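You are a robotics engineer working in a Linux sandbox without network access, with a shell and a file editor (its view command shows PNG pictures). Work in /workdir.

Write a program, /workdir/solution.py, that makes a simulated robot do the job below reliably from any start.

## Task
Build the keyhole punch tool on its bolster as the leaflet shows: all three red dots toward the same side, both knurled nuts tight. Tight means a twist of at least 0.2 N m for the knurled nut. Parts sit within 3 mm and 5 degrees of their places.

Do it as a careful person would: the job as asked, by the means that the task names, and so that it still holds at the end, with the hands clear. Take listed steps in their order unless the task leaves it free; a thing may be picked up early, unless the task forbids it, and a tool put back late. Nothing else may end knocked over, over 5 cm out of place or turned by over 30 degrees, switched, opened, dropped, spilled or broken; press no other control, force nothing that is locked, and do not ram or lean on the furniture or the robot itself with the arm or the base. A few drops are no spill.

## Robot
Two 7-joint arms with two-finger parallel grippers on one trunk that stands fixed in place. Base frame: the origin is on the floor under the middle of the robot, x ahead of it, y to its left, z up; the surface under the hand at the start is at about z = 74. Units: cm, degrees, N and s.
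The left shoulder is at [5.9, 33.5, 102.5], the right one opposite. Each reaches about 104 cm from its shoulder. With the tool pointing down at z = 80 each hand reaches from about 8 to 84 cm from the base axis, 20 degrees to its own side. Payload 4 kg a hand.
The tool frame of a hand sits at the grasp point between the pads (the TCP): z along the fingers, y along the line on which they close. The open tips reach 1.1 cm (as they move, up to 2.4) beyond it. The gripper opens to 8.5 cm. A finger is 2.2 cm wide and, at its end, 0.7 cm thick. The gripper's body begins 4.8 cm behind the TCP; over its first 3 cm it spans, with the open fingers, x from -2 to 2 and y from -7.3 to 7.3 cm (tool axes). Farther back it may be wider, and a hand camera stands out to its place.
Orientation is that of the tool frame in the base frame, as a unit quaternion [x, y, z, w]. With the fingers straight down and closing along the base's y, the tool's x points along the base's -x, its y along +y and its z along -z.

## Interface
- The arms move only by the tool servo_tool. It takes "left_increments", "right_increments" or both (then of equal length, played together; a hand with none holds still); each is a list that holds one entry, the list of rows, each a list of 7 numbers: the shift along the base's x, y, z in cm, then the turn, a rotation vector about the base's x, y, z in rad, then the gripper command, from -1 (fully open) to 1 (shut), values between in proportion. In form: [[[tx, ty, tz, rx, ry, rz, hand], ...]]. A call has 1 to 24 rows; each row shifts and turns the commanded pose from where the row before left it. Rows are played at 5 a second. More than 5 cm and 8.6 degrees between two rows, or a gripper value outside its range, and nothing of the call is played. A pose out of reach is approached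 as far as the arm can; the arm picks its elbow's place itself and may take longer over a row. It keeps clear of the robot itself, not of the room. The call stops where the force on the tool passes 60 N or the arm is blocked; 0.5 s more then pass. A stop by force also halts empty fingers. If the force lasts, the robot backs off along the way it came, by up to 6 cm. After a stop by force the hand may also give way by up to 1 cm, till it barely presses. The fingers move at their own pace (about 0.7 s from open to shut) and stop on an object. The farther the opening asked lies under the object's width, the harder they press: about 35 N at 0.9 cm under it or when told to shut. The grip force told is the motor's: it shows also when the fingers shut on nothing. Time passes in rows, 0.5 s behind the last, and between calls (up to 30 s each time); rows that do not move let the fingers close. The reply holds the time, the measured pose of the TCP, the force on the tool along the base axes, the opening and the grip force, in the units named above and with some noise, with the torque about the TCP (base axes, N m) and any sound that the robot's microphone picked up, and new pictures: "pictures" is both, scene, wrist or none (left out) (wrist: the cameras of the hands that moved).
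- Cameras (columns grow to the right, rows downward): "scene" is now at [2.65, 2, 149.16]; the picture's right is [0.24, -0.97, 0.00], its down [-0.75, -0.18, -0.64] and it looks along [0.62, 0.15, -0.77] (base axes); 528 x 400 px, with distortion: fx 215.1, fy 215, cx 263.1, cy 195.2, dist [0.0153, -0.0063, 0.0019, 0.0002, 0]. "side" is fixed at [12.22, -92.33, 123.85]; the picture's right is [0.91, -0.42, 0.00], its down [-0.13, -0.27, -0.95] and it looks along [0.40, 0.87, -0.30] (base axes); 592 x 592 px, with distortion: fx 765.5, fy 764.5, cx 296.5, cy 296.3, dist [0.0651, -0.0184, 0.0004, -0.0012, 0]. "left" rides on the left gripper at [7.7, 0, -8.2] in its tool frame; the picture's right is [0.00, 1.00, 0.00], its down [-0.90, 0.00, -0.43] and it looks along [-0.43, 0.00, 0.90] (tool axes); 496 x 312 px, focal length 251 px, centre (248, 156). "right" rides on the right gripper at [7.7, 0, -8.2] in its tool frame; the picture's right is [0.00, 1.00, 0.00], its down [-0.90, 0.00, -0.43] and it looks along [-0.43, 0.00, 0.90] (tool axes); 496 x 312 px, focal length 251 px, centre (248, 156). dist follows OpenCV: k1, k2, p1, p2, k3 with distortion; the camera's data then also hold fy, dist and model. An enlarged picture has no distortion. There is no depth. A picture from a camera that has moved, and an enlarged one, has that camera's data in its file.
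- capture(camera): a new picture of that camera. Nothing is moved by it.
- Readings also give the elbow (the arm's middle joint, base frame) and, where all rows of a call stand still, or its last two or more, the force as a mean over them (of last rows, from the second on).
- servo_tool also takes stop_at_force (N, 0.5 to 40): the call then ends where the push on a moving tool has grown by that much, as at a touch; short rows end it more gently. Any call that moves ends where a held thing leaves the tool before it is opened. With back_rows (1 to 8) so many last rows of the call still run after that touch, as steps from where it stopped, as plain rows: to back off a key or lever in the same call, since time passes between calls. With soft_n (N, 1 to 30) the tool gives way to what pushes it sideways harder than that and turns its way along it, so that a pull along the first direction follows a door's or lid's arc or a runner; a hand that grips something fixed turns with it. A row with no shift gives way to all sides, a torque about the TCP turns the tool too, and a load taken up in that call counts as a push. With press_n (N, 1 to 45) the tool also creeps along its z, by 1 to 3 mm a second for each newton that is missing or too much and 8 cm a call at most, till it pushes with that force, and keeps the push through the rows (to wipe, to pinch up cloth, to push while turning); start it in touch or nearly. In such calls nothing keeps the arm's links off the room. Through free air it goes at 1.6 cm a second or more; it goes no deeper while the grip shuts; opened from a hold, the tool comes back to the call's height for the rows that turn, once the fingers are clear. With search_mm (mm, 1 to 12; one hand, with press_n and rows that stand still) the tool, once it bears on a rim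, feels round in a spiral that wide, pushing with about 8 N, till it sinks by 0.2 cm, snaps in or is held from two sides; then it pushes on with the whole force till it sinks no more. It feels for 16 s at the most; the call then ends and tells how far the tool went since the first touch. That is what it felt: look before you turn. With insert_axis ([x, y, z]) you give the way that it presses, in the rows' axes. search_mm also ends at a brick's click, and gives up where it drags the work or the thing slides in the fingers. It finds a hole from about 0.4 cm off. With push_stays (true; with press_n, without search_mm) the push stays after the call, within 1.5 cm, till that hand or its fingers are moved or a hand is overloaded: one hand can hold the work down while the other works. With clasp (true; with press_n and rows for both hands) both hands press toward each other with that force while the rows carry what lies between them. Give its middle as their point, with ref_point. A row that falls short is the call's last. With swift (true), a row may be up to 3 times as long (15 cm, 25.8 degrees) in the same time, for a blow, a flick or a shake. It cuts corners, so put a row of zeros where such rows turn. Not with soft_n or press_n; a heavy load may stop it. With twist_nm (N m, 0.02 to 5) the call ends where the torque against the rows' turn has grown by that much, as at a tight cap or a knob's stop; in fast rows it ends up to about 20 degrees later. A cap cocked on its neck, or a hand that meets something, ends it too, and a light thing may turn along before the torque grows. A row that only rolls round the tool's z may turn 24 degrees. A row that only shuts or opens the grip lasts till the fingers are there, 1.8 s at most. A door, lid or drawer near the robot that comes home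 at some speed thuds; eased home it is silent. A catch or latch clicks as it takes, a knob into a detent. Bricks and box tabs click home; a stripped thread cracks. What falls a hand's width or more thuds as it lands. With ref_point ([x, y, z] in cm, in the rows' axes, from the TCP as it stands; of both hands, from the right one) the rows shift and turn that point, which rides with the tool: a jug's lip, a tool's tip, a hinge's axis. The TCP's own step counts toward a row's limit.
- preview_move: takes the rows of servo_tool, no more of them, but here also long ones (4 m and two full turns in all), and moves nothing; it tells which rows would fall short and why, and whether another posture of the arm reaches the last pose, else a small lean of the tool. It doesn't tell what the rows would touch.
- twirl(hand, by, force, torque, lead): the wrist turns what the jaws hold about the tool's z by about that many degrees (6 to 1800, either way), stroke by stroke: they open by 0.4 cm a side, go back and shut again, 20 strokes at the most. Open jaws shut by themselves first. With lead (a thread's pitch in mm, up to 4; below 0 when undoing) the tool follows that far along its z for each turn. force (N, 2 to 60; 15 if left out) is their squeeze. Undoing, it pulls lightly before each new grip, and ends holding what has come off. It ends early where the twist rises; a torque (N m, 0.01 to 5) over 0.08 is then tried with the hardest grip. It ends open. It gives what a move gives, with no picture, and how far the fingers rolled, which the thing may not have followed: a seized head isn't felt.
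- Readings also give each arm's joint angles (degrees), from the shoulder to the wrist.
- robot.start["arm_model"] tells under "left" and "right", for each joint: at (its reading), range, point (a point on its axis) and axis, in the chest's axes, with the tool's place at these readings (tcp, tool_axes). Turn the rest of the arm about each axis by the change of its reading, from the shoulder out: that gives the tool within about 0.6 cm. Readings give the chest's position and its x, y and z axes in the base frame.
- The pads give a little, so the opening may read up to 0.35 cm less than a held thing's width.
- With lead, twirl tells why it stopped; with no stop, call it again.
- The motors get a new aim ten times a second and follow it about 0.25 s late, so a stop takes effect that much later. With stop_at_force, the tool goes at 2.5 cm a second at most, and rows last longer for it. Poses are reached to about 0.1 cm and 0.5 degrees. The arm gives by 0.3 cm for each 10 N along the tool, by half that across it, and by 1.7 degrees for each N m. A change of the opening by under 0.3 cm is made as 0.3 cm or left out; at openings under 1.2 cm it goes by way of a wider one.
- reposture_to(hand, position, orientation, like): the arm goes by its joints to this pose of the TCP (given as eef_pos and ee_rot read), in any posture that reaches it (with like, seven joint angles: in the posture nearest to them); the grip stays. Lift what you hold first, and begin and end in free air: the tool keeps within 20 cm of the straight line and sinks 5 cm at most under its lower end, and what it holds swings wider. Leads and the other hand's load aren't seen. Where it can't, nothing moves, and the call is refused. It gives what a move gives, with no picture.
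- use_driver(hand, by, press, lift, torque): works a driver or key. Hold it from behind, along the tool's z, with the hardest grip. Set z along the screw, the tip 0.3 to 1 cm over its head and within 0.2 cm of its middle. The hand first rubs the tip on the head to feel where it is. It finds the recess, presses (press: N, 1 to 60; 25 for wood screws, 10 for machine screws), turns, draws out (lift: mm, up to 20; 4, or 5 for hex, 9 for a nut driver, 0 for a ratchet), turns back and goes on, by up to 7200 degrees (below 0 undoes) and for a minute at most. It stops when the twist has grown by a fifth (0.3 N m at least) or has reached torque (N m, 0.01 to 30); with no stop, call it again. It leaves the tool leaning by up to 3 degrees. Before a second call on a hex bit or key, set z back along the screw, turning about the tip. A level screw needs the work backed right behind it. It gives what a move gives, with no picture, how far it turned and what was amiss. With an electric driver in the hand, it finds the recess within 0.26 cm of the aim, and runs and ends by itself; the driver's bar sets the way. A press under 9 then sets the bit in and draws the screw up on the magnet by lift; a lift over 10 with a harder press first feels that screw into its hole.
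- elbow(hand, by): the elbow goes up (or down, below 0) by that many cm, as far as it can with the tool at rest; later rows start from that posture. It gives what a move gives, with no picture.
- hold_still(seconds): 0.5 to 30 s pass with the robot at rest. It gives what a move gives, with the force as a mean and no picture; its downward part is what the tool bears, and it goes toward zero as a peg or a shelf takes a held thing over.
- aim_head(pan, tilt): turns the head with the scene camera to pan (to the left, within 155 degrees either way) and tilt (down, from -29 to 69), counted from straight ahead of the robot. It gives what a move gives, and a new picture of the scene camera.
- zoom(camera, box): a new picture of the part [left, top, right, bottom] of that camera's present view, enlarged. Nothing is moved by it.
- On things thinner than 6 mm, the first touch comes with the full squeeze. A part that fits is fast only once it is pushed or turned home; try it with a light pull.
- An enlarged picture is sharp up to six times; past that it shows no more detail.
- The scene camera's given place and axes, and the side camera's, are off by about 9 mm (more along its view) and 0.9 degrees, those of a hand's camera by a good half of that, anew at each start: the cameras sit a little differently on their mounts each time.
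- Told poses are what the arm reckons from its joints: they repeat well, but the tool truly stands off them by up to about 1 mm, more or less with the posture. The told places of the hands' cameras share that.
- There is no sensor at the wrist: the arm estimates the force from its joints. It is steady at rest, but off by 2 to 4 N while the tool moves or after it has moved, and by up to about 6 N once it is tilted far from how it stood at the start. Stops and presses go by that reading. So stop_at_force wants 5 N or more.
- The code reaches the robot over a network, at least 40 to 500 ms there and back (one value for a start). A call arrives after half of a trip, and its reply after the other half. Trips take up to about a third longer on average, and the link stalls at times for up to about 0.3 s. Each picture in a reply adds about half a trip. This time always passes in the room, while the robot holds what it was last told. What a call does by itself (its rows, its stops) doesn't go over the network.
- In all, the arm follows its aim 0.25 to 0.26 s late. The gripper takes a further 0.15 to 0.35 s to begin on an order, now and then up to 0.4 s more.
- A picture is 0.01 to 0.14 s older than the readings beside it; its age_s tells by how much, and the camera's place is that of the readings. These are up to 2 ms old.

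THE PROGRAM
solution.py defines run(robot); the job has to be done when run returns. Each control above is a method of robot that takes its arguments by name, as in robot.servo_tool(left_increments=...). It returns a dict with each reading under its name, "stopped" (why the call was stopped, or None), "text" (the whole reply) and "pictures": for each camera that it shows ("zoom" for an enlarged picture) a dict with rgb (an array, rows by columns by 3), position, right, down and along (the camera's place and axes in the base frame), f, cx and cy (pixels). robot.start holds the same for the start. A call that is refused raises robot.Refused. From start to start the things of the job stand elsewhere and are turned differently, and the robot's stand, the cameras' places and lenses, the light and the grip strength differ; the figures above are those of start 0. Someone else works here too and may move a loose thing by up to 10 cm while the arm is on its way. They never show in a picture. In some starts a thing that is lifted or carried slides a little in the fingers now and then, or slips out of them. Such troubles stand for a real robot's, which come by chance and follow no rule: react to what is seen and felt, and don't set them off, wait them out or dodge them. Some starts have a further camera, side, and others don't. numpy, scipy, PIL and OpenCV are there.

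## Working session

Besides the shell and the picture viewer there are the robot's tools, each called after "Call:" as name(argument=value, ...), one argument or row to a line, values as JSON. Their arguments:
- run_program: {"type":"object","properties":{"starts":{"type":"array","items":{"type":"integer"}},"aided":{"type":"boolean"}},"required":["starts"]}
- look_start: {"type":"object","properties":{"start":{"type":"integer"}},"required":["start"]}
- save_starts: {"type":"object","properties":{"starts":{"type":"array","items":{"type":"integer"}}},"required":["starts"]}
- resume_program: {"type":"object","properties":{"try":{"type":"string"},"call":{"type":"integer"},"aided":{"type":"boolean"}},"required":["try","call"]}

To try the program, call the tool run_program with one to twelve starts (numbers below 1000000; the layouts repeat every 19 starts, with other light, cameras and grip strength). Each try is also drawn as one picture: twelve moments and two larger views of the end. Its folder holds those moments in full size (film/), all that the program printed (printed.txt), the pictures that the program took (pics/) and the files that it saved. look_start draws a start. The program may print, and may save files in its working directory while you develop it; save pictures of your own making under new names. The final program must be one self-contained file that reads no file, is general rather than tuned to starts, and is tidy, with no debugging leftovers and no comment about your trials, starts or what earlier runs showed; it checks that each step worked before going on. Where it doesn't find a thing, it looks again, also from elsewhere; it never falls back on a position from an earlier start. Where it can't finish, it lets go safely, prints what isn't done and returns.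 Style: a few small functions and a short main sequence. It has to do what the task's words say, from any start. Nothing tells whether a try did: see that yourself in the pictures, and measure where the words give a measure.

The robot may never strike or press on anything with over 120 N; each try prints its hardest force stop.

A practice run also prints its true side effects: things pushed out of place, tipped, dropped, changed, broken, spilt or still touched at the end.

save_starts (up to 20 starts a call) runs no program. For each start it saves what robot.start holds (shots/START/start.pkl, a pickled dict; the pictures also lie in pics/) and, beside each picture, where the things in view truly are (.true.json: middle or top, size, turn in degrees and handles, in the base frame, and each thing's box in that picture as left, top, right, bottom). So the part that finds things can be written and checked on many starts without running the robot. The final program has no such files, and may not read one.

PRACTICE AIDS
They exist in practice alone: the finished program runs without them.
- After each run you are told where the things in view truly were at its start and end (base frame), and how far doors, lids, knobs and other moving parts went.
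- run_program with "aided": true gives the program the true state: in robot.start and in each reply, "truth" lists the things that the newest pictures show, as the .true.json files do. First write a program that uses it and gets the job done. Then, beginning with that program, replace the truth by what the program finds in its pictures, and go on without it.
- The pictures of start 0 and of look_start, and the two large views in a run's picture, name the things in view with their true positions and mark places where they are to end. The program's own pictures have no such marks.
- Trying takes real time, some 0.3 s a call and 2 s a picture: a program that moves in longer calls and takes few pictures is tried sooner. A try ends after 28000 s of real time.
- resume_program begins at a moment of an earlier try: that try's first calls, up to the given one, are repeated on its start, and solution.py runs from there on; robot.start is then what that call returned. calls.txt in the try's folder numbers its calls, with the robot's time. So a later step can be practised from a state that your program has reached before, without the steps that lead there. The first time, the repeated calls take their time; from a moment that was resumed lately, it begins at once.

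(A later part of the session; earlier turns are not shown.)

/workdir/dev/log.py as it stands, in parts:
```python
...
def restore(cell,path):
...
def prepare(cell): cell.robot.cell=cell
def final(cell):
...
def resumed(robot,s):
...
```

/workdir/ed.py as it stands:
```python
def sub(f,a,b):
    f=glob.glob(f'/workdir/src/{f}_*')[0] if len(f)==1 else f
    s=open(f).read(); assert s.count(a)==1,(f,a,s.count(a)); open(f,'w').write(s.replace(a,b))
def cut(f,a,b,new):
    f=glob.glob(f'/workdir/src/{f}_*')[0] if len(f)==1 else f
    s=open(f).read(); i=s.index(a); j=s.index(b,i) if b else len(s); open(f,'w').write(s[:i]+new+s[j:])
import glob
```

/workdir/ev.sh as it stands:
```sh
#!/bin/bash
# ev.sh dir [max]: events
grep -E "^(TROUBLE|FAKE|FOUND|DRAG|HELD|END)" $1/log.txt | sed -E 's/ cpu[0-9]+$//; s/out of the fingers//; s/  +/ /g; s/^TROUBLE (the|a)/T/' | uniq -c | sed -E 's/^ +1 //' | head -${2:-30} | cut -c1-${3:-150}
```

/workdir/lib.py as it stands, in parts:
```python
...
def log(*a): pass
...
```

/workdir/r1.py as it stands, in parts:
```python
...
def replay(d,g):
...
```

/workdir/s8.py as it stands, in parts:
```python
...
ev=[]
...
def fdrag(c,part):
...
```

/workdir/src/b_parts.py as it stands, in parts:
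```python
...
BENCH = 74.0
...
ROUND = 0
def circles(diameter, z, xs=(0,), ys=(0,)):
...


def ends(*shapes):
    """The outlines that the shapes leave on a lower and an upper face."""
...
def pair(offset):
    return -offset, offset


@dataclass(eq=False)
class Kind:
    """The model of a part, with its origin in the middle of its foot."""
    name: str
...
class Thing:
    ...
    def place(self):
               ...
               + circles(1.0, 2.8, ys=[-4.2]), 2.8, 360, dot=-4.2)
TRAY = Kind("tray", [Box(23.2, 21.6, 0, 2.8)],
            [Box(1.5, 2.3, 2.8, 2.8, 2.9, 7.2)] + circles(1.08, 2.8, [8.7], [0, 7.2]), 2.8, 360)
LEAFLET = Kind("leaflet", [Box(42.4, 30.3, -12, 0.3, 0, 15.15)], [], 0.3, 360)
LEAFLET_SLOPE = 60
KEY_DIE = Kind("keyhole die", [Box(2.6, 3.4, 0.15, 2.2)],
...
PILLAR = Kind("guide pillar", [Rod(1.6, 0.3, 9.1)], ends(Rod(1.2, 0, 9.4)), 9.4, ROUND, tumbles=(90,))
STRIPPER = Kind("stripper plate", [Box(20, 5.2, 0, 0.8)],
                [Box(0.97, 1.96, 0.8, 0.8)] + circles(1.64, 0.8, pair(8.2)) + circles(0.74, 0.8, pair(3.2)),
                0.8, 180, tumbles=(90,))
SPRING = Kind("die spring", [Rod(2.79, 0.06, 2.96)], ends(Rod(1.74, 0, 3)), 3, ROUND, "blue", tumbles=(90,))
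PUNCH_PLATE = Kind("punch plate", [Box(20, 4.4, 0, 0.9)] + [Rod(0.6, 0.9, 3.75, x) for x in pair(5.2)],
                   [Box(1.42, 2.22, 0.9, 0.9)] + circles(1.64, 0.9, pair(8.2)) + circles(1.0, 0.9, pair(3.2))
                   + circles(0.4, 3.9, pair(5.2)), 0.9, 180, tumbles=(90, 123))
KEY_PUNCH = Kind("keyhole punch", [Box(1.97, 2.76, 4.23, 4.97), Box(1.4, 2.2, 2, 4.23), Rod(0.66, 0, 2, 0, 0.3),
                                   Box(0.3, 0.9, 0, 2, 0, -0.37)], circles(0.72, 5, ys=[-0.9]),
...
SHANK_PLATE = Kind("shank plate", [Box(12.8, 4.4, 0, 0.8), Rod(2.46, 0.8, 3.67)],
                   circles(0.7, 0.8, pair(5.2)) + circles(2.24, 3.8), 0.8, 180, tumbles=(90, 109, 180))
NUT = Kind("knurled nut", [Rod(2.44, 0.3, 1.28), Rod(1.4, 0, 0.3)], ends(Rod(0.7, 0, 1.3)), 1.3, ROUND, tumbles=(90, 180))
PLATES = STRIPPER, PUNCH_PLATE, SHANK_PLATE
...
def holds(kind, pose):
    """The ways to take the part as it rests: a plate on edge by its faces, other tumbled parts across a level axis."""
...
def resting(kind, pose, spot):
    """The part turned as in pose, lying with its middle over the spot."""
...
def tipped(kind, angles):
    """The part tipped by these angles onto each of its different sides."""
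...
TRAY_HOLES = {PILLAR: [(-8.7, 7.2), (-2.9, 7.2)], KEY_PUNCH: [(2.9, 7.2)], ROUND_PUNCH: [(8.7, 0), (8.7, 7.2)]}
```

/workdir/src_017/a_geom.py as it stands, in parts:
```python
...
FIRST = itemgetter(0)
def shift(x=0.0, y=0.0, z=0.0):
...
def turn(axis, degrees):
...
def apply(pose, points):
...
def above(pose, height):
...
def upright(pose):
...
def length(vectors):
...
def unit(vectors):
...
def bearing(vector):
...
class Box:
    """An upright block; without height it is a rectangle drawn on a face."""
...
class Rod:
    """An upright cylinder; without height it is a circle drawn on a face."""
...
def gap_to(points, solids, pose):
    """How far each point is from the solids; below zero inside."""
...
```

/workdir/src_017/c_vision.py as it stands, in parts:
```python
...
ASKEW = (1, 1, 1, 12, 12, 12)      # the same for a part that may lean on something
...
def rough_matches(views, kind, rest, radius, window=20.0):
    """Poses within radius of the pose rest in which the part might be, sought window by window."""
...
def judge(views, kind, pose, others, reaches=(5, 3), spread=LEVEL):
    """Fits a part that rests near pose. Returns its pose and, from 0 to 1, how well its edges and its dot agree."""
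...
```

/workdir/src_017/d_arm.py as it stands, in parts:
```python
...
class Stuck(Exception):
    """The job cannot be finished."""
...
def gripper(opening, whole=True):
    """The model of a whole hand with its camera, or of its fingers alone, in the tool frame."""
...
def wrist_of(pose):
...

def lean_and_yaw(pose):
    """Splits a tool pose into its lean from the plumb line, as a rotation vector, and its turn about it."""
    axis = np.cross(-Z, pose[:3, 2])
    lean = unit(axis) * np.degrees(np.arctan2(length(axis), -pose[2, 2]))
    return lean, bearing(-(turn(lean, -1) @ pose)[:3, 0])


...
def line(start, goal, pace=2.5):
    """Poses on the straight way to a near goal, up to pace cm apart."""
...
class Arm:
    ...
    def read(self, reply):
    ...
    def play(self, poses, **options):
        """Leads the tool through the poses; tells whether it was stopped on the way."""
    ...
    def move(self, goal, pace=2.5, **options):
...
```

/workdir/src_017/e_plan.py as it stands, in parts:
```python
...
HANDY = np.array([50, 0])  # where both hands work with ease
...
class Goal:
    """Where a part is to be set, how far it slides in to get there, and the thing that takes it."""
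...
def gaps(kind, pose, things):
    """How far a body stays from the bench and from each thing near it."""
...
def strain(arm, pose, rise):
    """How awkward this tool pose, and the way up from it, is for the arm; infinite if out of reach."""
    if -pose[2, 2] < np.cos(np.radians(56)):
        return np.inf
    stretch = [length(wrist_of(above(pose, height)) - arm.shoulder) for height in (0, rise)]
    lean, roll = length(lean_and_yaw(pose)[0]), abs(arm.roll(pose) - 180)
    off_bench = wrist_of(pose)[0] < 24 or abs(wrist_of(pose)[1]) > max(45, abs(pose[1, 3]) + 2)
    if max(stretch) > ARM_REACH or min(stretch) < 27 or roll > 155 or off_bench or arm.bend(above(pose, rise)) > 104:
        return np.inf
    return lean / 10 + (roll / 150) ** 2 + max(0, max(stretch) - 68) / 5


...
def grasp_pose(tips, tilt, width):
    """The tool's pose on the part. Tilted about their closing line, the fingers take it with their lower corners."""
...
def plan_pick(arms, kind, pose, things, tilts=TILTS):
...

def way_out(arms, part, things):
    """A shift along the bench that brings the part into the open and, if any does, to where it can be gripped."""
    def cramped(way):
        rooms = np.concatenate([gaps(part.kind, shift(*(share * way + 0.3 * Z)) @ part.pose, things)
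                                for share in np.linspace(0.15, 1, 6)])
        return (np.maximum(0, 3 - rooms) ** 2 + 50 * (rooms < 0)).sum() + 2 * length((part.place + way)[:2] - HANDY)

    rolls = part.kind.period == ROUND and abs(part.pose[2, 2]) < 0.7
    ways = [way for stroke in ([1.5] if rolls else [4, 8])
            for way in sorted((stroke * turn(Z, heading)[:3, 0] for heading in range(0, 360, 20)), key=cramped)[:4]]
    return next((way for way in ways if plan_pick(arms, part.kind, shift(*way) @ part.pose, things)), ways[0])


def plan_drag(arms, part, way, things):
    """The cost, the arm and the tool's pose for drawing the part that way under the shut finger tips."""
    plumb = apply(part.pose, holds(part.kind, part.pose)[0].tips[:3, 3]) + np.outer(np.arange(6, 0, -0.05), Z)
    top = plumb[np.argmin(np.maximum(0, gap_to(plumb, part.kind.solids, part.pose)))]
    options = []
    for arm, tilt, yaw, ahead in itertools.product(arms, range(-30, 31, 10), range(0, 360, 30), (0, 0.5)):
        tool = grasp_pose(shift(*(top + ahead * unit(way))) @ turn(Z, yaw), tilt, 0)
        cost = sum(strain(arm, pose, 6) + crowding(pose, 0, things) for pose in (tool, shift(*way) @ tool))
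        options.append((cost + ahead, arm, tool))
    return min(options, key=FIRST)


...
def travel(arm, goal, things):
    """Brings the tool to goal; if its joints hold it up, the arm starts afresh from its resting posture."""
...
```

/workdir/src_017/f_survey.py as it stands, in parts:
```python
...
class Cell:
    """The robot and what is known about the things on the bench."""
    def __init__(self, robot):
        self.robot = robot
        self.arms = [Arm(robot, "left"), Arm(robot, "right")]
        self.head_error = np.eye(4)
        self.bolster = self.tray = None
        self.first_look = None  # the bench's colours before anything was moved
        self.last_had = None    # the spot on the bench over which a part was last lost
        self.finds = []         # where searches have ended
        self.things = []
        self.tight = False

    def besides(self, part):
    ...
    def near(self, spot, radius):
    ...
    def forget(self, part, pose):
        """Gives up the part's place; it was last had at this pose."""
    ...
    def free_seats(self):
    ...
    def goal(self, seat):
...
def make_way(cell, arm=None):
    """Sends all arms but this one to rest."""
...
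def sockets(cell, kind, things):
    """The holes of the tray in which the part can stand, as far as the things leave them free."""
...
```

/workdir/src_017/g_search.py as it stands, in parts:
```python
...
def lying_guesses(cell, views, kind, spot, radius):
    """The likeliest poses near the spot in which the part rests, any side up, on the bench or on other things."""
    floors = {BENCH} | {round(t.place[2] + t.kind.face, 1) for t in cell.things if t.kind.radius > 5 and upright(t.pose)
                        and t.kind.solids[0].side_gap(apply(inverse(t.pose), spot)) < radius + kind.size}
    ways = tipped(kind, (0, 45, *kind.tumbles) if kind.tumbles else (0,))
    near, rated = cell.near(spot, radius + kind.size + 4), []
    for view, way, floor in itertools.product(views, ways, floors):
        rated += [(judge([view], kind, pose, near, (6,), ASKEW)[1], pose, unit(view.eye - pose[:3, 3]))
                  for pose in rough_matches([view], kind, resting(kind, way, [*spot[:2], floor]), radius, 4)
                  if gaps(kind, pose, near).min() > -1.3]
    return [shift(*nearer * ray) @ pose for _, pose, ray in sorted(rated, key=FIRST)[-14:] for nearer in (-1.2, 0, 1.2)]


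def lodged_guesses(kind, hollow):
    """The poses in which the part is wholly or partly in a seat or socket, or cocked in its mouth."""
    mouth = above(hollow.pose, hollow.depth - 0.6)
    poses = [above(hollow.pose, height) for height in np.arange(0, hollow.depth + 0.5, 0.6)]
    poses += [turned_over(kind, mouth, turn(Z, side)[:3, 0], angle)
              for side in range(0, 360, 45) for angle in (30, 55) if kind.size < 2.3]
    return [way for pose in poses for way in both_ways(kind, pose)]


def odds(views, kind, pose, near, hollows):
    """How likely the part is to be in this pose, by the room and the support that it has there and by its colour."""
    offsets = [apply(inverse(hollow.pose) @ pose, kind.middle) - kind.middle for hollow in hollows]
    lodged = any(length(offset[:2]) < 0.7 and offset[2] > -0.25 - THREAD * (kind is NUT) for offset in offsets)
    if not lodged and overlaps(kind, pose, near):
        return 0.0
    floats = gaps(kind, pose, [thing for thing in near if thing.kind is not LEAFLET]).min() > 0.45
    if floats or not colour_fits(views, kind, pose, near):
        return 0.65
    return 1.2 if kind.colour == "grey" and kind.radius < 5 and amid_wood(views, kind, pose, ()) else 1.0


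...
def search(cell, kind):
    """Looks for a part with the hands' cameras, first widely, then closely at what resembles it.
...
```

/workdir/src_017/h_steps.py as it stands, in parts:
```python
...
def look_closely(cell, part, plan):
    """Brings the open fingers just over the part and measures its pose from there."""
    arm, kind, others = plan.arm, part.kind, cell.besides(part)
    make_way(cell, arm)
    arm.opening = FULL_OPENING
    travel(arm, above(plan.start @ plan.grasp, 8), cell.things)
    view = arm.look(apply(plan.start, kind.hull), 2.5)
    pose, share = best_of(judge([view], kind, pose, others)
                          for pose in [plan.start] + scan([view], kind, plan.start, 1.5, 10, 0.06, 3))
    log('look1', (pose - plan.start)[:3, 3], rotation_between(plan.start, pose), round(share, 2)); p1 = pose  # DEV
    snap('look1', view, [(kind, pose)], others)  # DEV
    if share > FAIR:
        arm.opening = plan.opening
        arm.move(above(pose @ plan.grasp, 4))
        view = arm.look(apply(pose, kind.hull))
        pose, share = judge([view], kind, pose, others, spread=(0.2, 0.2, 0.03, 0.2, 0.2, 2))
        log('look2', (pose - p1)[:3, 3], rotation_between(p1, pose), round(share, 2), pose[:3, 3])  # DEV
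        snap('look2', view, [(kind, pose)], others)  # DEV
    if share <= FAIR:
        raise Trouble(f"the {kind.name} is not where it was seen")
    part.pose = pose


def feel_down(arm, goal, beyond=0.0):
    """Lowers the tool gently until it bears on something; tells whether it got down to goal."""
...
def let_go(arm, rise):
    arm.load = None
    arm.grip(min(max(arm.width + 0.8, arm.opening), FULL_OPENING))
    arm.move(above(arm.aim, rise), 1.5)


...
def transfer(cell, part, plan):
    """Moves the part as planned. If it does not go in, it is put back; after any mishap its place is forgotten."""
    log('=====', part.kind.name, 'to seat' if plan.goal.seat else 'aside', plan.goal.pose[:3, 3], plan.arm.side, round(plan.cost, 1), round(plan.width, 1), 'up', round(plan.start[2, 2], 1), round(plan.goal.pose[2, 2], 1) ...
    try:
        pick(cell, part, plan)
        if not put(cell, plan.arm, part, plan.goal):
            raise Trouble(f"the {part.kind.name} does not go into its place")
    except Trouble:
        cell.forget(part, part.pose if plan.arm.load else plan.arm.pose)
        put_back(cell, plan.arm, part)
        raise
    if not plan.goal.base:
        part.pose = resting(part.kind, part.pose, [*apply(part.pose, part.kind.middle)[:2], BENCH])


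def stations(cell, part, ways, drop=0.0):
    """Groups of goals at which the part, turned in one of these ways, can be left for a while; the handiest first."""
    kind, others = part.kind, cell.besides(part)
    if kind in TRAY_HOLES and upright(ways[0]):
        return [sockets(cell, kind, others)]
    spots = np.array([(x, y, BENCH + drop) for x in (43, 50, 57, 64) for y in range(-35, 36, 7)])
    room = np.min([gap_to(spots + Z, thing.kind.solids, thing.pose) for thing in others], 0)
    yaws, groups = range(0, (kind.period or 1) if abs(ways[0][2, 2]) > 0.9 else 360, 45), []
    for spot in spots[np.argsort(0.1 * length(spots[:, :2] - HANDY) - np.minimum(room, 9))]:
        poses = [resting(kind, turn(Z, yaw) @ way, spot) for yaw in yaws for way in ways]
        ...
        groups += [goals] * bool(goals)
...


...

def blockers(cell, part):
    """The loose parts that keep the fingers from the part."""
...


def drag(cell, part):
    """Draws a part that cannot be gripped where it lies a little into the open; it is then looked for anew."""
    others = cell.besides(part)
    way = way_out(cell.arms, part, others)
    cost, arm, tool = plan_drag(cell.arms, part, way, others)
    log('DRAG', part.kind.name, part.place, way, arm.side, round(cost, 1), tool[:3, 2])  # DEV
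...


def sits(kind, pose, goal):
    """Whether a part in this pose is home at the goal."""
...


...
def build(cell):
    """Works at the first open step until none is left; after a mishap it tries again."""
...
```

```bash
cd /workdir; cat > /tmp/e.py <<'E'
import sys; sys.path.insert(0,'/workdir')
from ed import *
cut('b','TRAY = Kind(','LEAFLET = ','''TRAY = Kind("tray", [Box(23.2, 21.6, 0, 2.8)],
            [Box(1.5, 2.3, 2.8, 2.8, 2.9, 7.2)] + circles(1.08, 2.8, [8.7], [0, 7.2])
            + circles(1.68, 2.8, [-8.7, -2.9], [7.2]), 2.8, 360)
''')
cut('b','STRIPPER = Kind(','SPRING = ','''STRIPPER = Kind("stripper plate", [Box(20, 5.2, 0, 0.8)],
                ends(Box(0.97, 1.96, 0, 0.8), *bores(1.64, 0.8, 8.2), *bores(0.74, 0.8, 3.2)), 0.8, 180, tumbles=(90,))
''')
cut('b','PUNCH_PLATE = Kind(','KEY_PUNCH = ','''PUNCH_PLATE = Kind("punch plate", [Box(20, 4.4, 0, 0.9)] + [Rod(0.6, 0.9, 3.75, x) for x in pair(5.2)],
                   ends(Box(1.42, 2.22, 0, 0.9), *bores(1.64, 0.9, 8.2), *bores(1.0, 0.9, 3.2))
                   + circles(0.4, 3.9, pair(5.2)), 0.9, 180, tumbles=(90, 123))
''')
sub('b','circles(0.7, 0.8, pair(5.2)) + circles(2.24, 3.8)','ends(*bores(0.7, 0.8, 5.2)) + circles(2.24, 3.8)')
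sub('b','''    return -offset, offset
''','''    return -offset, offset


def bores(diameter, depth, offset):
    return [Rod(diameter, 0, depth, x) for x in pair(offset)]
''')
sub('e','''abs(wrist_of(pose)[1]) > max(45, abs(pose[1, 3]) + 2)''','''not min(-55, pose[1, 3] - 2) < wrist_of(pose)[1] < max(45, pose[1, 3] + 2)''')
sub('d','''def lean_and_yaw(pose):''','''def backed(tool, distance):
    """The tool's pose drawn back upward, square to the line on which the fingers close."""
    return shift(*distance * unit(Z - tool[2, 1] * tool[:3, 1])) @ tool


def lean_and_yaw(pose):''')
sub('h','travel(arm, above(plan.start @ plan.grasp, 8), cell.things)','travel(arm, backed(plan.start @ plan.grasp, 8), cell.things)')
sub('h','arm.move(above(pose @ plan.grasp, 4))','arm.move(backed(pose @ plan.grasp, 4))')
sub('h','''    arm.move(above(arm.aim, rise), 1.5)
''','''    arm.move(backed(arm.aim, rise), 1.5)
''')
cut('h','def stations(','def blockers(','''def stations(cell, part, angle, drop=0.0):
    """Groups of goals at which the part, tipped by this angle, can be left for a while; the handiest first."""
    kind, others, groups = part.kind, cell.besides(part), []
    spots = np.array([(x, y, BENCH + drop) for x in (43, 50, 57, 64) for y in range(-35, 36, 7)])
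    room = np.min([gap_to(spots + Z, thing.kind.solids, thing.pose) for thing in others], 0)
    yaws = range(0, 360 if angle % 180 else kind.period or 1, 45)
    for spot in spots[np.argsort(0.1 * length(spots[:, :2] - HANDY) - np.minimum(room, 9))]:
        poses = [resting(kind, turn(Z, yaw) @ way, spot) for yaw in yaws for way in tipped(kind, [angle])]
        goals = [Goal(pose) for pose in poses if all(gaps(kind, pose, others)[1:] > 2.5)]
        groups += [goals] * bool(goals)
        if len(groups) == 4:
            break
    return [sockets(cell, kind, others)] * (kind in TRAY_HOLES and not angle) + groups


def relay(cell, part, goals):
    """The move to the goals or, if no hand can do that at once, to a free place on the way; None if there is none."""
    kind = part.kind
    plan = partial(plan_move, cell.arms, kind, things=cell.besides(part))
    direct = goals and plan(part.pose, goals)
    if direct:
        return direct
    angle = min((0, *kind.tumbles), key=lambda angle: abs(np.cos(np.radians(angle)) - part.pose[2, 2]))
    for group in stations(cell, part, angle):
        detours = [plan(part.pose, [goal]) for goal in group] if plan(part.pose, group) else []
        for detour in sorted(filter(None, detours), key=lambda detour: detour.cost):
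            if not goals or plan(detour.goal.pose, goals):
                return detour
    return None


def next_move(cell, part, goals):
    """The next move on the part's way to the goals, or None; without goals, one that merely sets it aside.

    A tumbled part is first stood up, a quarter turn at a time. A plate is leant over so far that it settles flat.
    """
    if upright(part.pose) or not goals:
        return relay(cell, part, goals)
    if part.kind in TRAY_HOLES:
        holes, *free = stations(cell, part, 0)
        return holes and relay(cell, part, holes) or relay(cell, part, sum(free, []))
    angle = 90 if part.pose[2, 2] < -0.7 else 45 * (part.kind in PLATES)
    return relay(cell, part, sum(stations(cell, part, angle, 0.4 * (part.kind not in PLATES)), []))


''')
sub('h','''    if not plan.goal.base:
        part.pose''','''    if part.kind in PLATES and not upright(part.pose):
        cell.forget(part, part.pose)
    elif not plan.goal.base:
        part.pose''')
cut('e','def way_out(','def plan_drag(','''def way_out(arms, part, things, tried):
    """A shift along the bench that brings the part into the open and, if any does, to where it can be gripped.

    The spots that were tried before are avoided.
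    """
    def cramped(way):
        rooms = np.concatenate([gaps(part.kind, shift(*(share * way + 0.3 * Z)) @ part.pose, things)
                                for share in np.linspace(0.15, 1, 6)])
        end = apply(part.pose, part.kind.middle) + way
        return ((np.maximum(0, 3 - rooms) ** 2 + 50 * (rooms < 0)).sum() + 2 * length(end[:2] - HANDY)
                + 40 * sum(length(end - spot) < 0.8 * length(way) for spot in tried))

    rolls = part.kind.period == ROUND and abs(part.pose[2, 2]) < 0.7
    along = bearing(part.pose[:3, np.argmax(np.ptp(part.kind.hull, axis=0))])
    ways = [way for stroke in ([1.5] if rolls else [4, 8]) for way in sorted(
        (stroke * turn(Z, along + aside)[:3, 0] for aside in range(0, 360, 18)), key=cramped)[:4]]
    return next((way for way in ways if plan_pick(arms, part.kind, shift(*way) @ part.pose, things)), ways[0])


''')
sub('h','''    way = way_out(cell.arms, part, others)
''','''    way = way_out(cell.arms, part, others, cell.drags)
    cell.drags += [apply(part.pose, part.kind.middle) + share * way for share in (0, 1)]
''')
sub('f','''        self.things = []
        self.tight''','''        self.drags = []         # where parts were to be dragged from and to
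        self.things = []
        self.tight''')
cut('g','''    ways = tipped(kind, (0, 45''','def lodged_guesses','''    near, alone, together = cell.near(spot, radius + kind.size + 4), [], []
    for view, way, floor in itertools.product(views, tipped(kind, (0, 45, *kind.tumbles)), floors):
        for pose in rough_matches([view], kind, resting(kind, way, [*spot[:2], floor]), radius, 4):
            if gaps(kind, pose, near).min() > -1.3:
                alone.append((judge([view], kind, pose, near, (6,), ASKEW)[1], pose, unit(view.eye - pose[:3, 3])))
                together.append((judge(views, kind, pose, near, (6,), ASKEW)[1] * odds(views, kind, pose, near), pose))
    return [pose for _, pose in sorted(together, key=FIRST)[-8:]] + [
        shift(*nearer * ray) @ pose for _, pose, ray in sorted(alone, key=FIRST)[-12:] for nearer in (-1.2, 0, 1.2)]


''')
sub('g','def odds(views, kind, pose, near, hollows):','def odds(views, kind, pose, near, hollows=()):')
E
python3 /tmp/e.py; cat s8.py
export OMP_NUM_THREADS=1; cat > /tmp/a.py <<'E'
import sys; sys.path.insert(0,'/workdir')
from r1 import *
for d,n in (('runs/017_start0',105),('runs/017_start1',137),('runs/017_start8',94),('runs/017_start17',69),('runs/017_start9',0),('runs/017_start13',0)):
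    g=[g for g,T in groups(d) if g[0]['n']==n or not n][-1]
    t=time.time(); c,V,kind,F=replay(d,g); print(d,round(time.time()-t))
    if n==105: F=[f for f in F if f[0][0,3]>75]
    for p,s in F[:1]: print(apply(p,kind.middle).round(1),np.degrees(np.arccos(p[2,2])).round(),round(s,2))
    part=Thing(kind,F[0][0]); c.things.append(part); seat=c.free_seats()[0]
    for k in range(3):
        t=time.time(); P=next_move(c,part,[c.goal(seat)])
        if not P:
            w=way_out(c.arms,part,c.besides(part),c.drags); c.drags+=[apply(part.pose,kind.middle)+s*w for s in (0,1)]; print('drag',w,round(time.time()-t)); continue
        print(P.arm.side,round(P.cost,1),P.goal.pose[:3,3],P.goal.pose[2,2].round(2),(P.start@P.grasp)[:3,2],(P.goal.pose@P.grasp)[:3,2],round(time.time()-t)); part.pose=P.goal.pose
        if part.pose[2,2]>.6: break
E
python3 /tmp/a.py
```

```text
# whole-job planning simulation on all layouts, optionally with loose things moved / dropped
from vw import *
import lib
class R: pass
def mk(s):
    r=R(); r.start=pickle.load(open(f'shots/{s}/start.pkl','rb')); c=Cell(r); d=f'runs/016_start{s}' if os.path.exists(f'runs/016_start{s}') else f'runs/012_start{s}'
    c.things=[Thing(K[n],p) for n,p,_ in state(d,0)[0]]; c.bolster,c.tray=c.things[:2]
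    if abs(wrapped(bearing(c.bolster.pose[:3,0])+90))>20: c.bolster.pose=c.bolster.pose@turn(Z,180)
    return c
ev=[]
def ftransfer(c,part,p):
    tl=max(abs(round(np.degrees(np.arcsin((q@p.grasp)[2,0])))) for q in (p.start,p.goal.pose))
    if not p.goal.seat or tl>30 or p.opening-p.width<.6<8.3-p.width: ev.append(f"{part.kind.name[:3]}{part.kind.name.split()[1][:3]}{'>S' if p.goal.seat else '>a'}{tl}"+'n'*int(p.opening-p.width<.6))
    part.pose=p.goal.pose if p.goal.base else resting(part.kind,p.goal.pose,[*apply(p.goal.pose,part.kind.middle)[:2],BENCH])
def fcheck(c,a,part,g): part.seat=g.seat
def fdrag(c,part):
    w=way_out(c.arms,part,c.besides(part)); cost,a,t=plan_drag(c.arms,part,w,c.besides(part)); ev.append(f'DRAG{part.kind.name[:9]}{w[:2].round()}c{cost:.0f}')
    if cost==np.inf: raise Stuck('nodrag')
    part.pose=shift(*w*(.5 if length(w)<2 else 1))@part.pose
lib.transfer,lib.check_seated,lib.drag=ftransfer,fcheck,fdrag
def sim(c,hook=None):
    ev.clear(); c.missing=lambda k:0
    try:
        for seat in STEPS:
            if not [p for p in c.loose() if p.kind is seat.kind]: ev.append('absent'); continue
            if hook: hook(c,seat)
            for i in range(13):
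                if seat not in c.free_seats(): break
                advance(c,seat)
            else: raise Stuck('loop')
    except Stuck as e: ev.append(f'STUCK {e} {seat.kind.name}')
    return ' '.join(ev)
if __name__=='__main__':
    for s in range(19): t=time.time(); print(s,sim(mk(s)),f't{time.time()-t:.0f}',flush=True)
runs/017_start0 13
[78.   6.2 74.6] 84.0 0.44
drag [ 0.33 -1.46  0.  ] 29
drag [0.14 1.49 0.  ] 27
drag [ 1.49 -0.14  0.  ] 22
runs/017_start1 27
[78.8 10.4 75.7] 107.0 0.66
left 6.8 [42.05  6.05 75.56] 0.71 [ 0.26 -0.15 -0.95] [ 0.5   0.5  -0.71] 0
runs/017_start8 28
[70.3 15.5 75.3] 123.0 0.8
drag [-1.46 -3.72  0.  ] 1
drag [ 2.16 -3.37  0.  ] 1
drag [-1.01  3.87  0.  ] 1
runs/017_start17 35
[55.7 32.  75.3] 123.0 0.78
left 8.0 [42.02 -7.97 75.56] 0.71 [ 0.53 -0.14 -0.84] [ 0.5   0.5  -0.71] 0
runs/017_start9 11
[47.1 -2.4 74.8] 83.0 0.82
left 4.1 [41.25  1.75 74.46] 0.12 [ 0.12 -0.02 -0.99] [ 0.09 -0.09 -0.99] 17
right 10.9 [ 73.18 -25.38  74.3 ] 1.0 [-0.34  0.34 -0.87] [-0.02  0.81 -0.59] 0
runs/017_start13 5
[ 61.4 -19.2  74.6] 90.0 0.79
drag [-3.61  1.72  0.  ] 3
drag [-3.61  1.72  0.  ] 4
drag [-3.61  1.72  0.  ] 4
```

```bash
cd /workdir; cat > /tmp/e.py <<'E'
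import sys; sys.path.insert(0,'/workdir')
from ed import *
cut('e','def way_out(','def plan_drag(','''def way_out(arms, part, things, tried):
    """A shift along the bench that brings the part into the open and, if any does, to where it can be gripped.

    Spots that were tried before are avoided. What would roll away goes sideways by a short stroke only.
    """
    def repeats(way):
        return sum(length(apply(part.pose, part.kind.middle) + way - spot) < 0.8 * length(way) for spot in tried)

    def cramped(way):
        rooms = np.concatenate([gaps(part.kind, shift(*(share * way + 0.3 * Z)) @ part.pose, things)
                                for share in np.linspace(0.15, 1, 6)])
        return (np.maximum(0, 3 - rooms) ** 2 + 50 * (rooms < 0)).sum() + 2 * length((part.place + way)[:2] - HANDY)

    rolls = part.kind.period == ROUND and abs(part.pose[2, 2]) < 0.7
    along = bearing(part.pose[:3, 2 if rolls else np.argmax(np.ptp(part.kind.hull, axis=0))])
    ways = []
    for stroke, spacing in ((4, 180), (8, 180), (1.5, 18)) if rolls else ((4, 18), (8, 18)):
        around = [stroke * turn(Z, along + aside)[:3, 0] for aside in range(0, 360, spacing)]
        ways += sorted(around, key=lambda way: (repeats(way), cramped(way)))[:4]
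    ways.sort(key=lambda way: (repeats(way), cramped(way)))
    fresh = (way for way in ways if not repeats(way))
    return next((way for way in fresh if plan_pick(arms, part.kind, shift(*way) @ part.pose, things)), ways[0])


''')
sub('/workdir/s8.py','w=way_out(c.arms,part,c.besides(part));','w=way_out(c.arms,part,c.besides(part),c.drags); c.drags+=[apply(part.pose,part.kind.middle)+s*w for s in (0,1)];')
sub('/workdir/s8.py','''def fcheck''','''    if part.kind in PLATES and .6<part.pose[2,2]<.8: part.pose=resting(part.kind,turn(Z,bearing(part.pose[:3,0])),[*part.place[:2],BENCH])
def fcheck''')
E
python3 /tmp/e.py
export OMP_NUM_THREADS=1; cat > /tmp/a.py <<'E'
import sys; sys.path.insert(0,'/workdir')
from r1 import *
for d,n in (('runs/017_start0',105),('runs/017_start8',94),('runs/017_start13',0)):
    g=[g for g,T in groups(d) if g[0]['n']==n or not n][-1]
    t=time.time(); c,V,kind,F=replay(d,g); print(d,round(time.time()-t))
    if n==105: F=[f for f in F if f[0][0,3]>75]
    part=Thing(kind,F[0][0]); c.things.append(part); seat=c.free_seats()[0]
    if n==105:
        w=holds(kind,part.pose)[0]
        for tilt in (-22.5,-15,15,22.5):
          for flip in (0,180):
            p=part.pose@grasp_pose(w.tips@turn(Z,flip),tilt,w.width)
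            if strain(c.arms[0],p,8)<99: print(tilt,flip,[(t.kind.name,gaps(gripper(2.4),p,[t]).round(2)) for t in c.besides(part) if gaps(gripper(2.4),p,[t])[-1]<.1][:2])
        print(part.pose)
    for k in range(5):
        t=time.time(); P=next_move(c,part,[c.goal(seat)])
        if not P:
            w=way_out(c.arms,part,c.besides(part),c.drags); c.drags+=[apply(part.pose,kind.middle)+s*w for s in (0,1)]; print('drag',w,plan_drag(c.arms,part,w,c.besides(part))[0],round(time.time()-t))
            if n or w[0]>0: part.pose=shift(*w)@part.pose
            continue
        print(P.arm.side,round(P.cost,1),P.goal.pose[:3,3],P.goal.pose[2,2].round(2),round(time.time()-t)); break
E
python3 /tmp/a.py
```

```text
runs/017_start0 13
-22.5 180 [('die spring', array([ 0.37, -0.14])), ('punch plate', array([ 0.37, -1.14]))]
22.5 0 [('die spring', array([ 0.37, -0.14])), ('punch plate', array([ 0.37, -1.  ]))]
[[-0.05 -0.86 -0.51 79.23]
 [ 0.09 -0.51  0.86  4.12]
 [-0.99  0.    0.1  74.3 ]
 [ 0.    0.    0.    1.  ]]
drag [ 2.03 -3.44  0.  ] 5.169279880888903 32
left 9.2 [44.75 -1.75 74.3 ] 0.1 7
runs/017_start8 30
drag [-1.46 -3.72  0.  ] 0.01410038428803619 3
drag [3.87 1.01 0.  ] 0.6139288133626453 3
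drag [1.46 3.72 0.  ] 1.2981796848757723 3
drag [-3.09  2.54  0.  ] 0.6941980429389696 2
drag [-2.16  3.37  0.  ] 0.01166815074301072 3
runs/017_start13 5
drag [-3.61  1.72  0.  ] 6.250902101148117 5
drag [7.86 1.46 0.  ] inf 6
right 6.7 [43.   -6.45 74.6 ] 0.0 3
```

```bash
cd /workdir; cat > /tmp/e.py <<'E'
import sys; sys.path.insert(0,'/workdir')
from ed import *
sub('e','''def way_out(arms, part, things, tried):
    """A shift along the bench that brings the part into the open and, if any does, to where it can be gripped.

    Spots that were tried before are avoided. What would''','''def ways_out(arms, part, things, tried):
    """Shifts along the bench that bring the part into the open; first those after which it can be gripped.

    Spots that were tried before come last. What would''')
cut('e','''    ways.sort(key=lambda way: (repeats''','def plan_drag(','''    return sorted(ways, key=lambda way: (
        repeats(way), not plan_pick(arms, part.kind, shift(*way) @ part.pose, things), cramped(way)))


''')
cut('h','''    way = way_out(''','''def sits(''','''    cell.forget(part, part.pose)
    for way in ways_out(cell.arms, part, cell.things, cell.drags):
        cost, arm, tool = plan_drag(cell.arms, part, way, cell.things)
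        if cost < np.inf:
            log('DRAG', part.kind.name, part.place, way, arm.side, round(cost, 1), tool[:3, 2])  # DEV
            cell.drags += [apply(part.pose, part.kind.middle) + share * way for share in (0, 1)]
            make_way(cell, arm)
            arm.opening = 0
            travel(arm, above(tool, 4), cell.things + [part])
            if feel_down(arm, above(tool, 0.2)):
                stroke = line(arm.aim, shift(*way) @ arm.aim, 0.35)
                arm.play([arm.aim] * 5 + stroke, press_n=10, insert_axis=[0, 0, -1])
            arm.move(above(arm.aim, 5), 1.5)
            return


''')
sub('h','''it is then looked for anew."""
    others = cell.besides(part)
''','''it is then looked for anew."""
''')
cut('/workdir/s8.py','def fdrag','lib.transfer','''def fdrag(c,part):
    for w in ways_out(c.arms,part,c.besides(part),c.drags):
        cost,a,t=plan_drag(c.arms,part,w,c.besides(part))
        if cost<np.inf: break
    else: raise Stuck('nodrag')
    c.drags+=[apply(part.pose,part.kind.middle)+s*w for s in (0,1)]; ev.append(f'DRAG{part.kind.name[:9]}{w[:2].round()}c{cost:.0f}')
    part.pose=shift(*w*(.5 if length(w)<2 else 1))@part.pose
''')
E
python3 /tmp/e.py; cat dev/e5.py | head -12; for s in 17 1 9; do ls runs/017_start$s/state* | sed 's/.*state//' | sort -n | tail -14 | tr '\n' ' '; echo; done; grep -n -A3 "^FAKE keyhole punch" runs/017_start9/log.txt | cut -c1-60
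```

```text
def wj(S,g):
    r=wrist_of(g)-S; d=length(r); u=r/d; n=unit(np.cross(Z,u))
    f=apply(turn(n,np.degrees(np.arccos((31.4**2+d*d-42.1**2)/(62.8*d)))),u); tz=g[:3,2]; b=unit(np.cross(f,tz))
    sa=lambda a,b,ax:np.degrees(np.arctan2(np.cross(a,b)@ax,a@b))
    return np.array([d,sa(n,b,f),np.degrees(np.arccos(f@tz)),sa(-b,g[:3,1],tz)])
def run(robot):
    robot=Spy(robot); cell=Cell(robot); rng=np.random.default_rng(0)
    for arm in cell.arms: arm.unwind()
    for arm in cell.arms:
      sg=np.sign(arm.shoulder[1]); n=0
      while n<24:
71.pkl 86.pkl 101.pkl 117.pkl 132.pkl 148.pkl 163.pkl 176.pkl 194.pkl 222.pkl 238.pkl 253.pkl 265.pkl 539.pkl 
295.pkl 316.pkl 335.pkl 353.pkl 367.pkl 402.pkl 419.pkl 435.pkl 451.pkl 470.pkl 486.pkl 503.pkl 516.pkl 793.pkl 
266.pkl 282.pkl 295.pkl 311.pkl 342.pkl 363.pkl 381.pkl 404.pkl 426.pkl 446.pkl 466.pkl 486.pkl 526.pkl 548.pkl 
378:FAKE keyhole punch [57.85  4.12 86.38]
379-  #293 t717 servo r3  p[57.86, 4.09, 93.03] F[-1.2, 0.1,
380-  #294 t719 servo r3  p[57.86, 4.09, 93.03] F[-1.1, 0.1,
381-  #295 t721 servo r8  p[57.87, 4.14, 99.01] F[-0.8, -1.3
```

```bash
cd /workdir; cat build.sh; for p in "17 265" "1 516" "9 342"; do set -- $p; grep -E "^ *$2 " runs/017_start$1/calls.txt | cut -c1-80; done
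cat > dev/res.py <<'E'

# resume from a saved state (RES = list of (run dir, call)); picks the one whose time matches
def _t(d,n): return float(re.search(rf'#{n} t(\d+)',open(f'/workdir/runs/{d}/log.txt').read())[1])
def run(robot):
    RES=[l.split() for l in open('/workdir/dev/res.txt')]
    d,n=min(RES,key=lambda r:abs(_t(*r)-robot.start['time'])); s=int(d.split('start')[1])
    robot=resumed(robot,s); cell=Cell(robot); prepare(cell); restore(cell,f'/workdir/runs/{d}/state{n}.pkl')
    for a in cell.arms: a.opening=a.width
    try: build(cell)
    except (Stuck,robot.Refused) as e: print('Stopped',e)
    with suppress(Stuck,robot.Refused): make_way(cell)
    final(cell)
E
printf '017_start17 265\n017_start1 516\n017_start9 342\n' > dev/res.txt; ./build.sh dev/log.py dev/res.py
```

```text
#!/bin/bash
# build.sh [dev files...]
cd /workdir; cat src/*.py "$@" > solution.py; python3 -c "import ast;ast.parse(open('solution.py').read())"
265 633.4 s servo_tool
516 1427.6 s servo_tool
342 989.9 s servo_tool
```

Call:
resume_program(
  try="017_start17",
  call=265,
  aided=true,
)

```text
start 17: the program ran to its end; ended at 1687 s after 235 calls; force stops 0; side effects: none; picture: runs/018_start17/film.png
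truly, at the start (base frame, cm): keyhole die middle [60.1, -25.3, 77.9], turned -86.0 degrees; keyhole punch middle [34.3, -26.7, 76.5], turned -15.0 degrees; stripper plate middle [47.0, 41.6, 74.4], turned -94.0 degrees; punch plate middle [59.4, 32.9, 75.9], turned -94.0 degrees; shank plate middle [70.8, 26.0, 75.9], turned -75.0 degrees; guide pillar middle [73.7, -12.8, 79.0], turned -86.0 degrees; round die middle [59.4, -13.7, 77.9], turned -86.0 degrees; stock guide middle [45.6, 18.6, 74.5], turned 166.0 degrees; die spring middle [66.5, -13.3, 78.3], turned -86.0 degrees; round punch middle [40.3, -20.9, 76.5], turned -170.0 degrees; guide pillar middle [74.1, -18.6, 79.0], turned -86.0 degrees; round die middle [59.7, -19.5, 77.9], turned -86.0 degrees; stock guide middle [73.6, 2.5, 74.5], turned 90.0 degrees; die spring middle [66.9, -19.1, 78.3], turned -86.0 degrees; round punch middle [58.2, -3.9, 76.9], turned -152.0 degrees; knurled nut middle [60.4, -31.1, 77.4], turned -86.0 degrees
truly, at the end (base frame, cm): keyhole die middle [58.0, 4.5, 76.5], turned -90.0 degrees; keyhole punch middle [58.0, 4.4, 80.9], turned -92.0 degrees; stripper plate middle [58.0, 4.5, 78.3], turned 90.0 degrees; punch plate middle [58.0, 4.4, 83.6], turned 88.0 degrees; shank plate middle [58.1, 4.5, 85.3], turned -92.0 degrees; guide pillar middle [58.1, 12.7, 79.1], turned -57.0 degrees; round die middle [58.0, 7.7, 76.5], turned -15.0 degrees; stock guide middle [58.0, 9.7, 77.3], turned 90.0 degrees; die spring middle [58.2, 12.7, 80.2], turned -61.0 degrees; round punch middle [58.1, 7.6, 80.9], turned 174.0 degrees; guide pillar middle [57.9, -3.7, 79.1], turned -79.0 degrees; round die middle [58.0, 1.3, 76.5], turned -15.0 degrees; stock guide middle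 [58.0, -0.7, 77.3], turned 90.0 degrees; die spring middle [57.9, -3.7, 80.2], turned -75.0 degrees; round punch middle [57.9, 1.3, 80.9], turned -108.0 degrees; knurled nut middle [57.8, -0.8, 84.8], turned -140.0 degrees
```

```bash
cd /workdir; ./ev.sh runs/018_start17; grep -E "^(=====|look|held|home)" runs/018_start17/log.txt | head -8 | cut -c1-170; grep ^nut runs/018_start17/log.txt | cut -c1-150
```

```text
FOUND punch plate [55.68 31.97 75.29] [-0.81 0.22 -0.54] 0.8 []
FOUND punch plate [41.59 -8.53 75.97] [ 0. -0. 1.] 0.82 []
T shank plate slipped 
FOUND shank plate [70.76 26.03 75.9 ] [ 0. -0. 1.] 0.79 [([70.8, 26.0, 75.9], 0, -76.0)]
T shank plate slipped 
FOUND shank plate [71.01 26.33 75.89] [ 0. -0. 1.] 0.82 [([71.1, 26.3, 75.9], 0, -77.0)]
END cpu137 mem 169 tight True
===== punch plate aside [42.02 -7.97 75.56] left 8.1 0.9 up -0.5 0.7 lean 0 0
look1 [-0.05 -0.04  0.  ] [ 0.01  0.   -0.03] 0.8
look2 [ 0.02 -0.01  0.  ] [0.01 0.   0.  ] 0.85 [57.24 31.49 76.35]
held [ 0.   -0.02 -0.01] 0.76 [ 0.01  0.   -0.07] 0.71 [-0.   -0.02  0.02] 0.68 0.4
home [ 0.05 -0.11 -0.05]
===== punch plate to seat [57.89  4.46 81.7 ] left 1.0 4.4 up 1.0 1.0 lean 0 0
look1 [0.04 0.1  0.  ] [-0.   -0.01 -0.07] 0.91
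look2 [ 0.02 -0.01 -0.  ] [-0.01 -0.02  0.01] 0.92 [41.66 -8.44 74.02]
nut [57.89  9.66 84.65] left 1620.0 
nut [57.89 -0.74 84.65] right 2250.0 the twist at the wrist rose to the torque asked for
nut [57.89  9.66 84.2 ] left 541.0 the twist at the wrist rose to the torque asked for
nut [57.89 -0.74 84.2 ] right 10 the twist at the wrist rose to the torque asked for
nut [57.89  9.66 84.2 ] left 10 the twist at the wrist rose to the torque asked for
```

Call:
resume_program(
  try="017_start1",
  call=516,
  aided=true,
)

```text
start 1: the program ran to its end; ended at 2286 s after 136 calls; force stops 0; side effects: none; picture: runs/019_start1/film.png
truly, at the start (base frame, cm): keyhole die middle [59.3, -25.2, 77.9], turned -90.0 degrees; keyhole punch middle [48.0, -28.7, 76.5], turned 175.0 degrees; stripper plate middle [41.4, 14.5, 74.4], turned -25.0 degrees; punch plate middle [60.5, 29.5, 75.9], turned -78.0 degrees; shank plate middle [71.4, 25.0, 75.9], turned 69.0 degrees; guide pillar middle [73.7, -13.6, 79.0], turned -90.0 degrees; round die middle [59.3, -13.6, 77.9], turned -90.0 degrees; stock guide middle [48.8, -3.2, 74.5], turned -82.0 degrees; die spring middle [66.5, -13.6, 78.3], turned -90.0 degrees; round punch middle [86.5, -30.7, 76.5], turned 90.0 degrees; guide pillar middle [73.7, -19.4, 79.0], turned -90.0 degrees; round die middle [59.3, -19.4, 77.9], turned -90.0 degrees; stock guide middle [77.6, 5.5, 74.5], turned 92.0 degrees; die spring middle [66.5, -19.4, 78.3], turned -90.0 degrees; round punch middle [52.6, -12.7, 76.5], turned 153.0 degrees; knurled nut middle [59.3, -31.0, 77.4], turned -90.0 degrees
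truly, at the end (base frame, cm): keyhole die middle [63.0, 4.5, 76.5], turned -90.0 degrees; keyhole punch middle [63.0, 4.5, 80.9], turned -91.0 degrees; stripper plate middle [63.0, 4.5, 78.3], turned -90.0 degrees; punch plate middle [63.0, 4.5, 83.6], turned -92.0 degrees; shank plate middle [63.0, 4.6, 85.3], turned 88.0 degrees; guide pillar middle [62.9, -3.7, 79.1], turned 55.0 degrees; round die middle [63.0, 7.7, 76.5], turned 8.0 degrees; stock guide middle [63.0, -0.7, 77.3], turned -90.0 degrees; die spring middle [63.1, 12.7, 80.2], turned 75.0 degrees; round punch middle [62.9, 1.3, 80.9], turned 179.0 degrees; guide pillar middle [63.1, 12.7, 79.1], turned -56.0 degrees; round die middle [63.0, 1.3, 76.5], turned -15.0 degrees; stock guide middle [63.0, 9.7, 77.3], turned -90.0 degrees; die spring middle [62.9, -3.7, 80.2], turned -76.0 degrees; round punch middle [63.1, 7.7, 80.9], turned 120.0 degrees; knurled nut middle [62.8, -0.7, 84.8], turned -62.0 degrees
```

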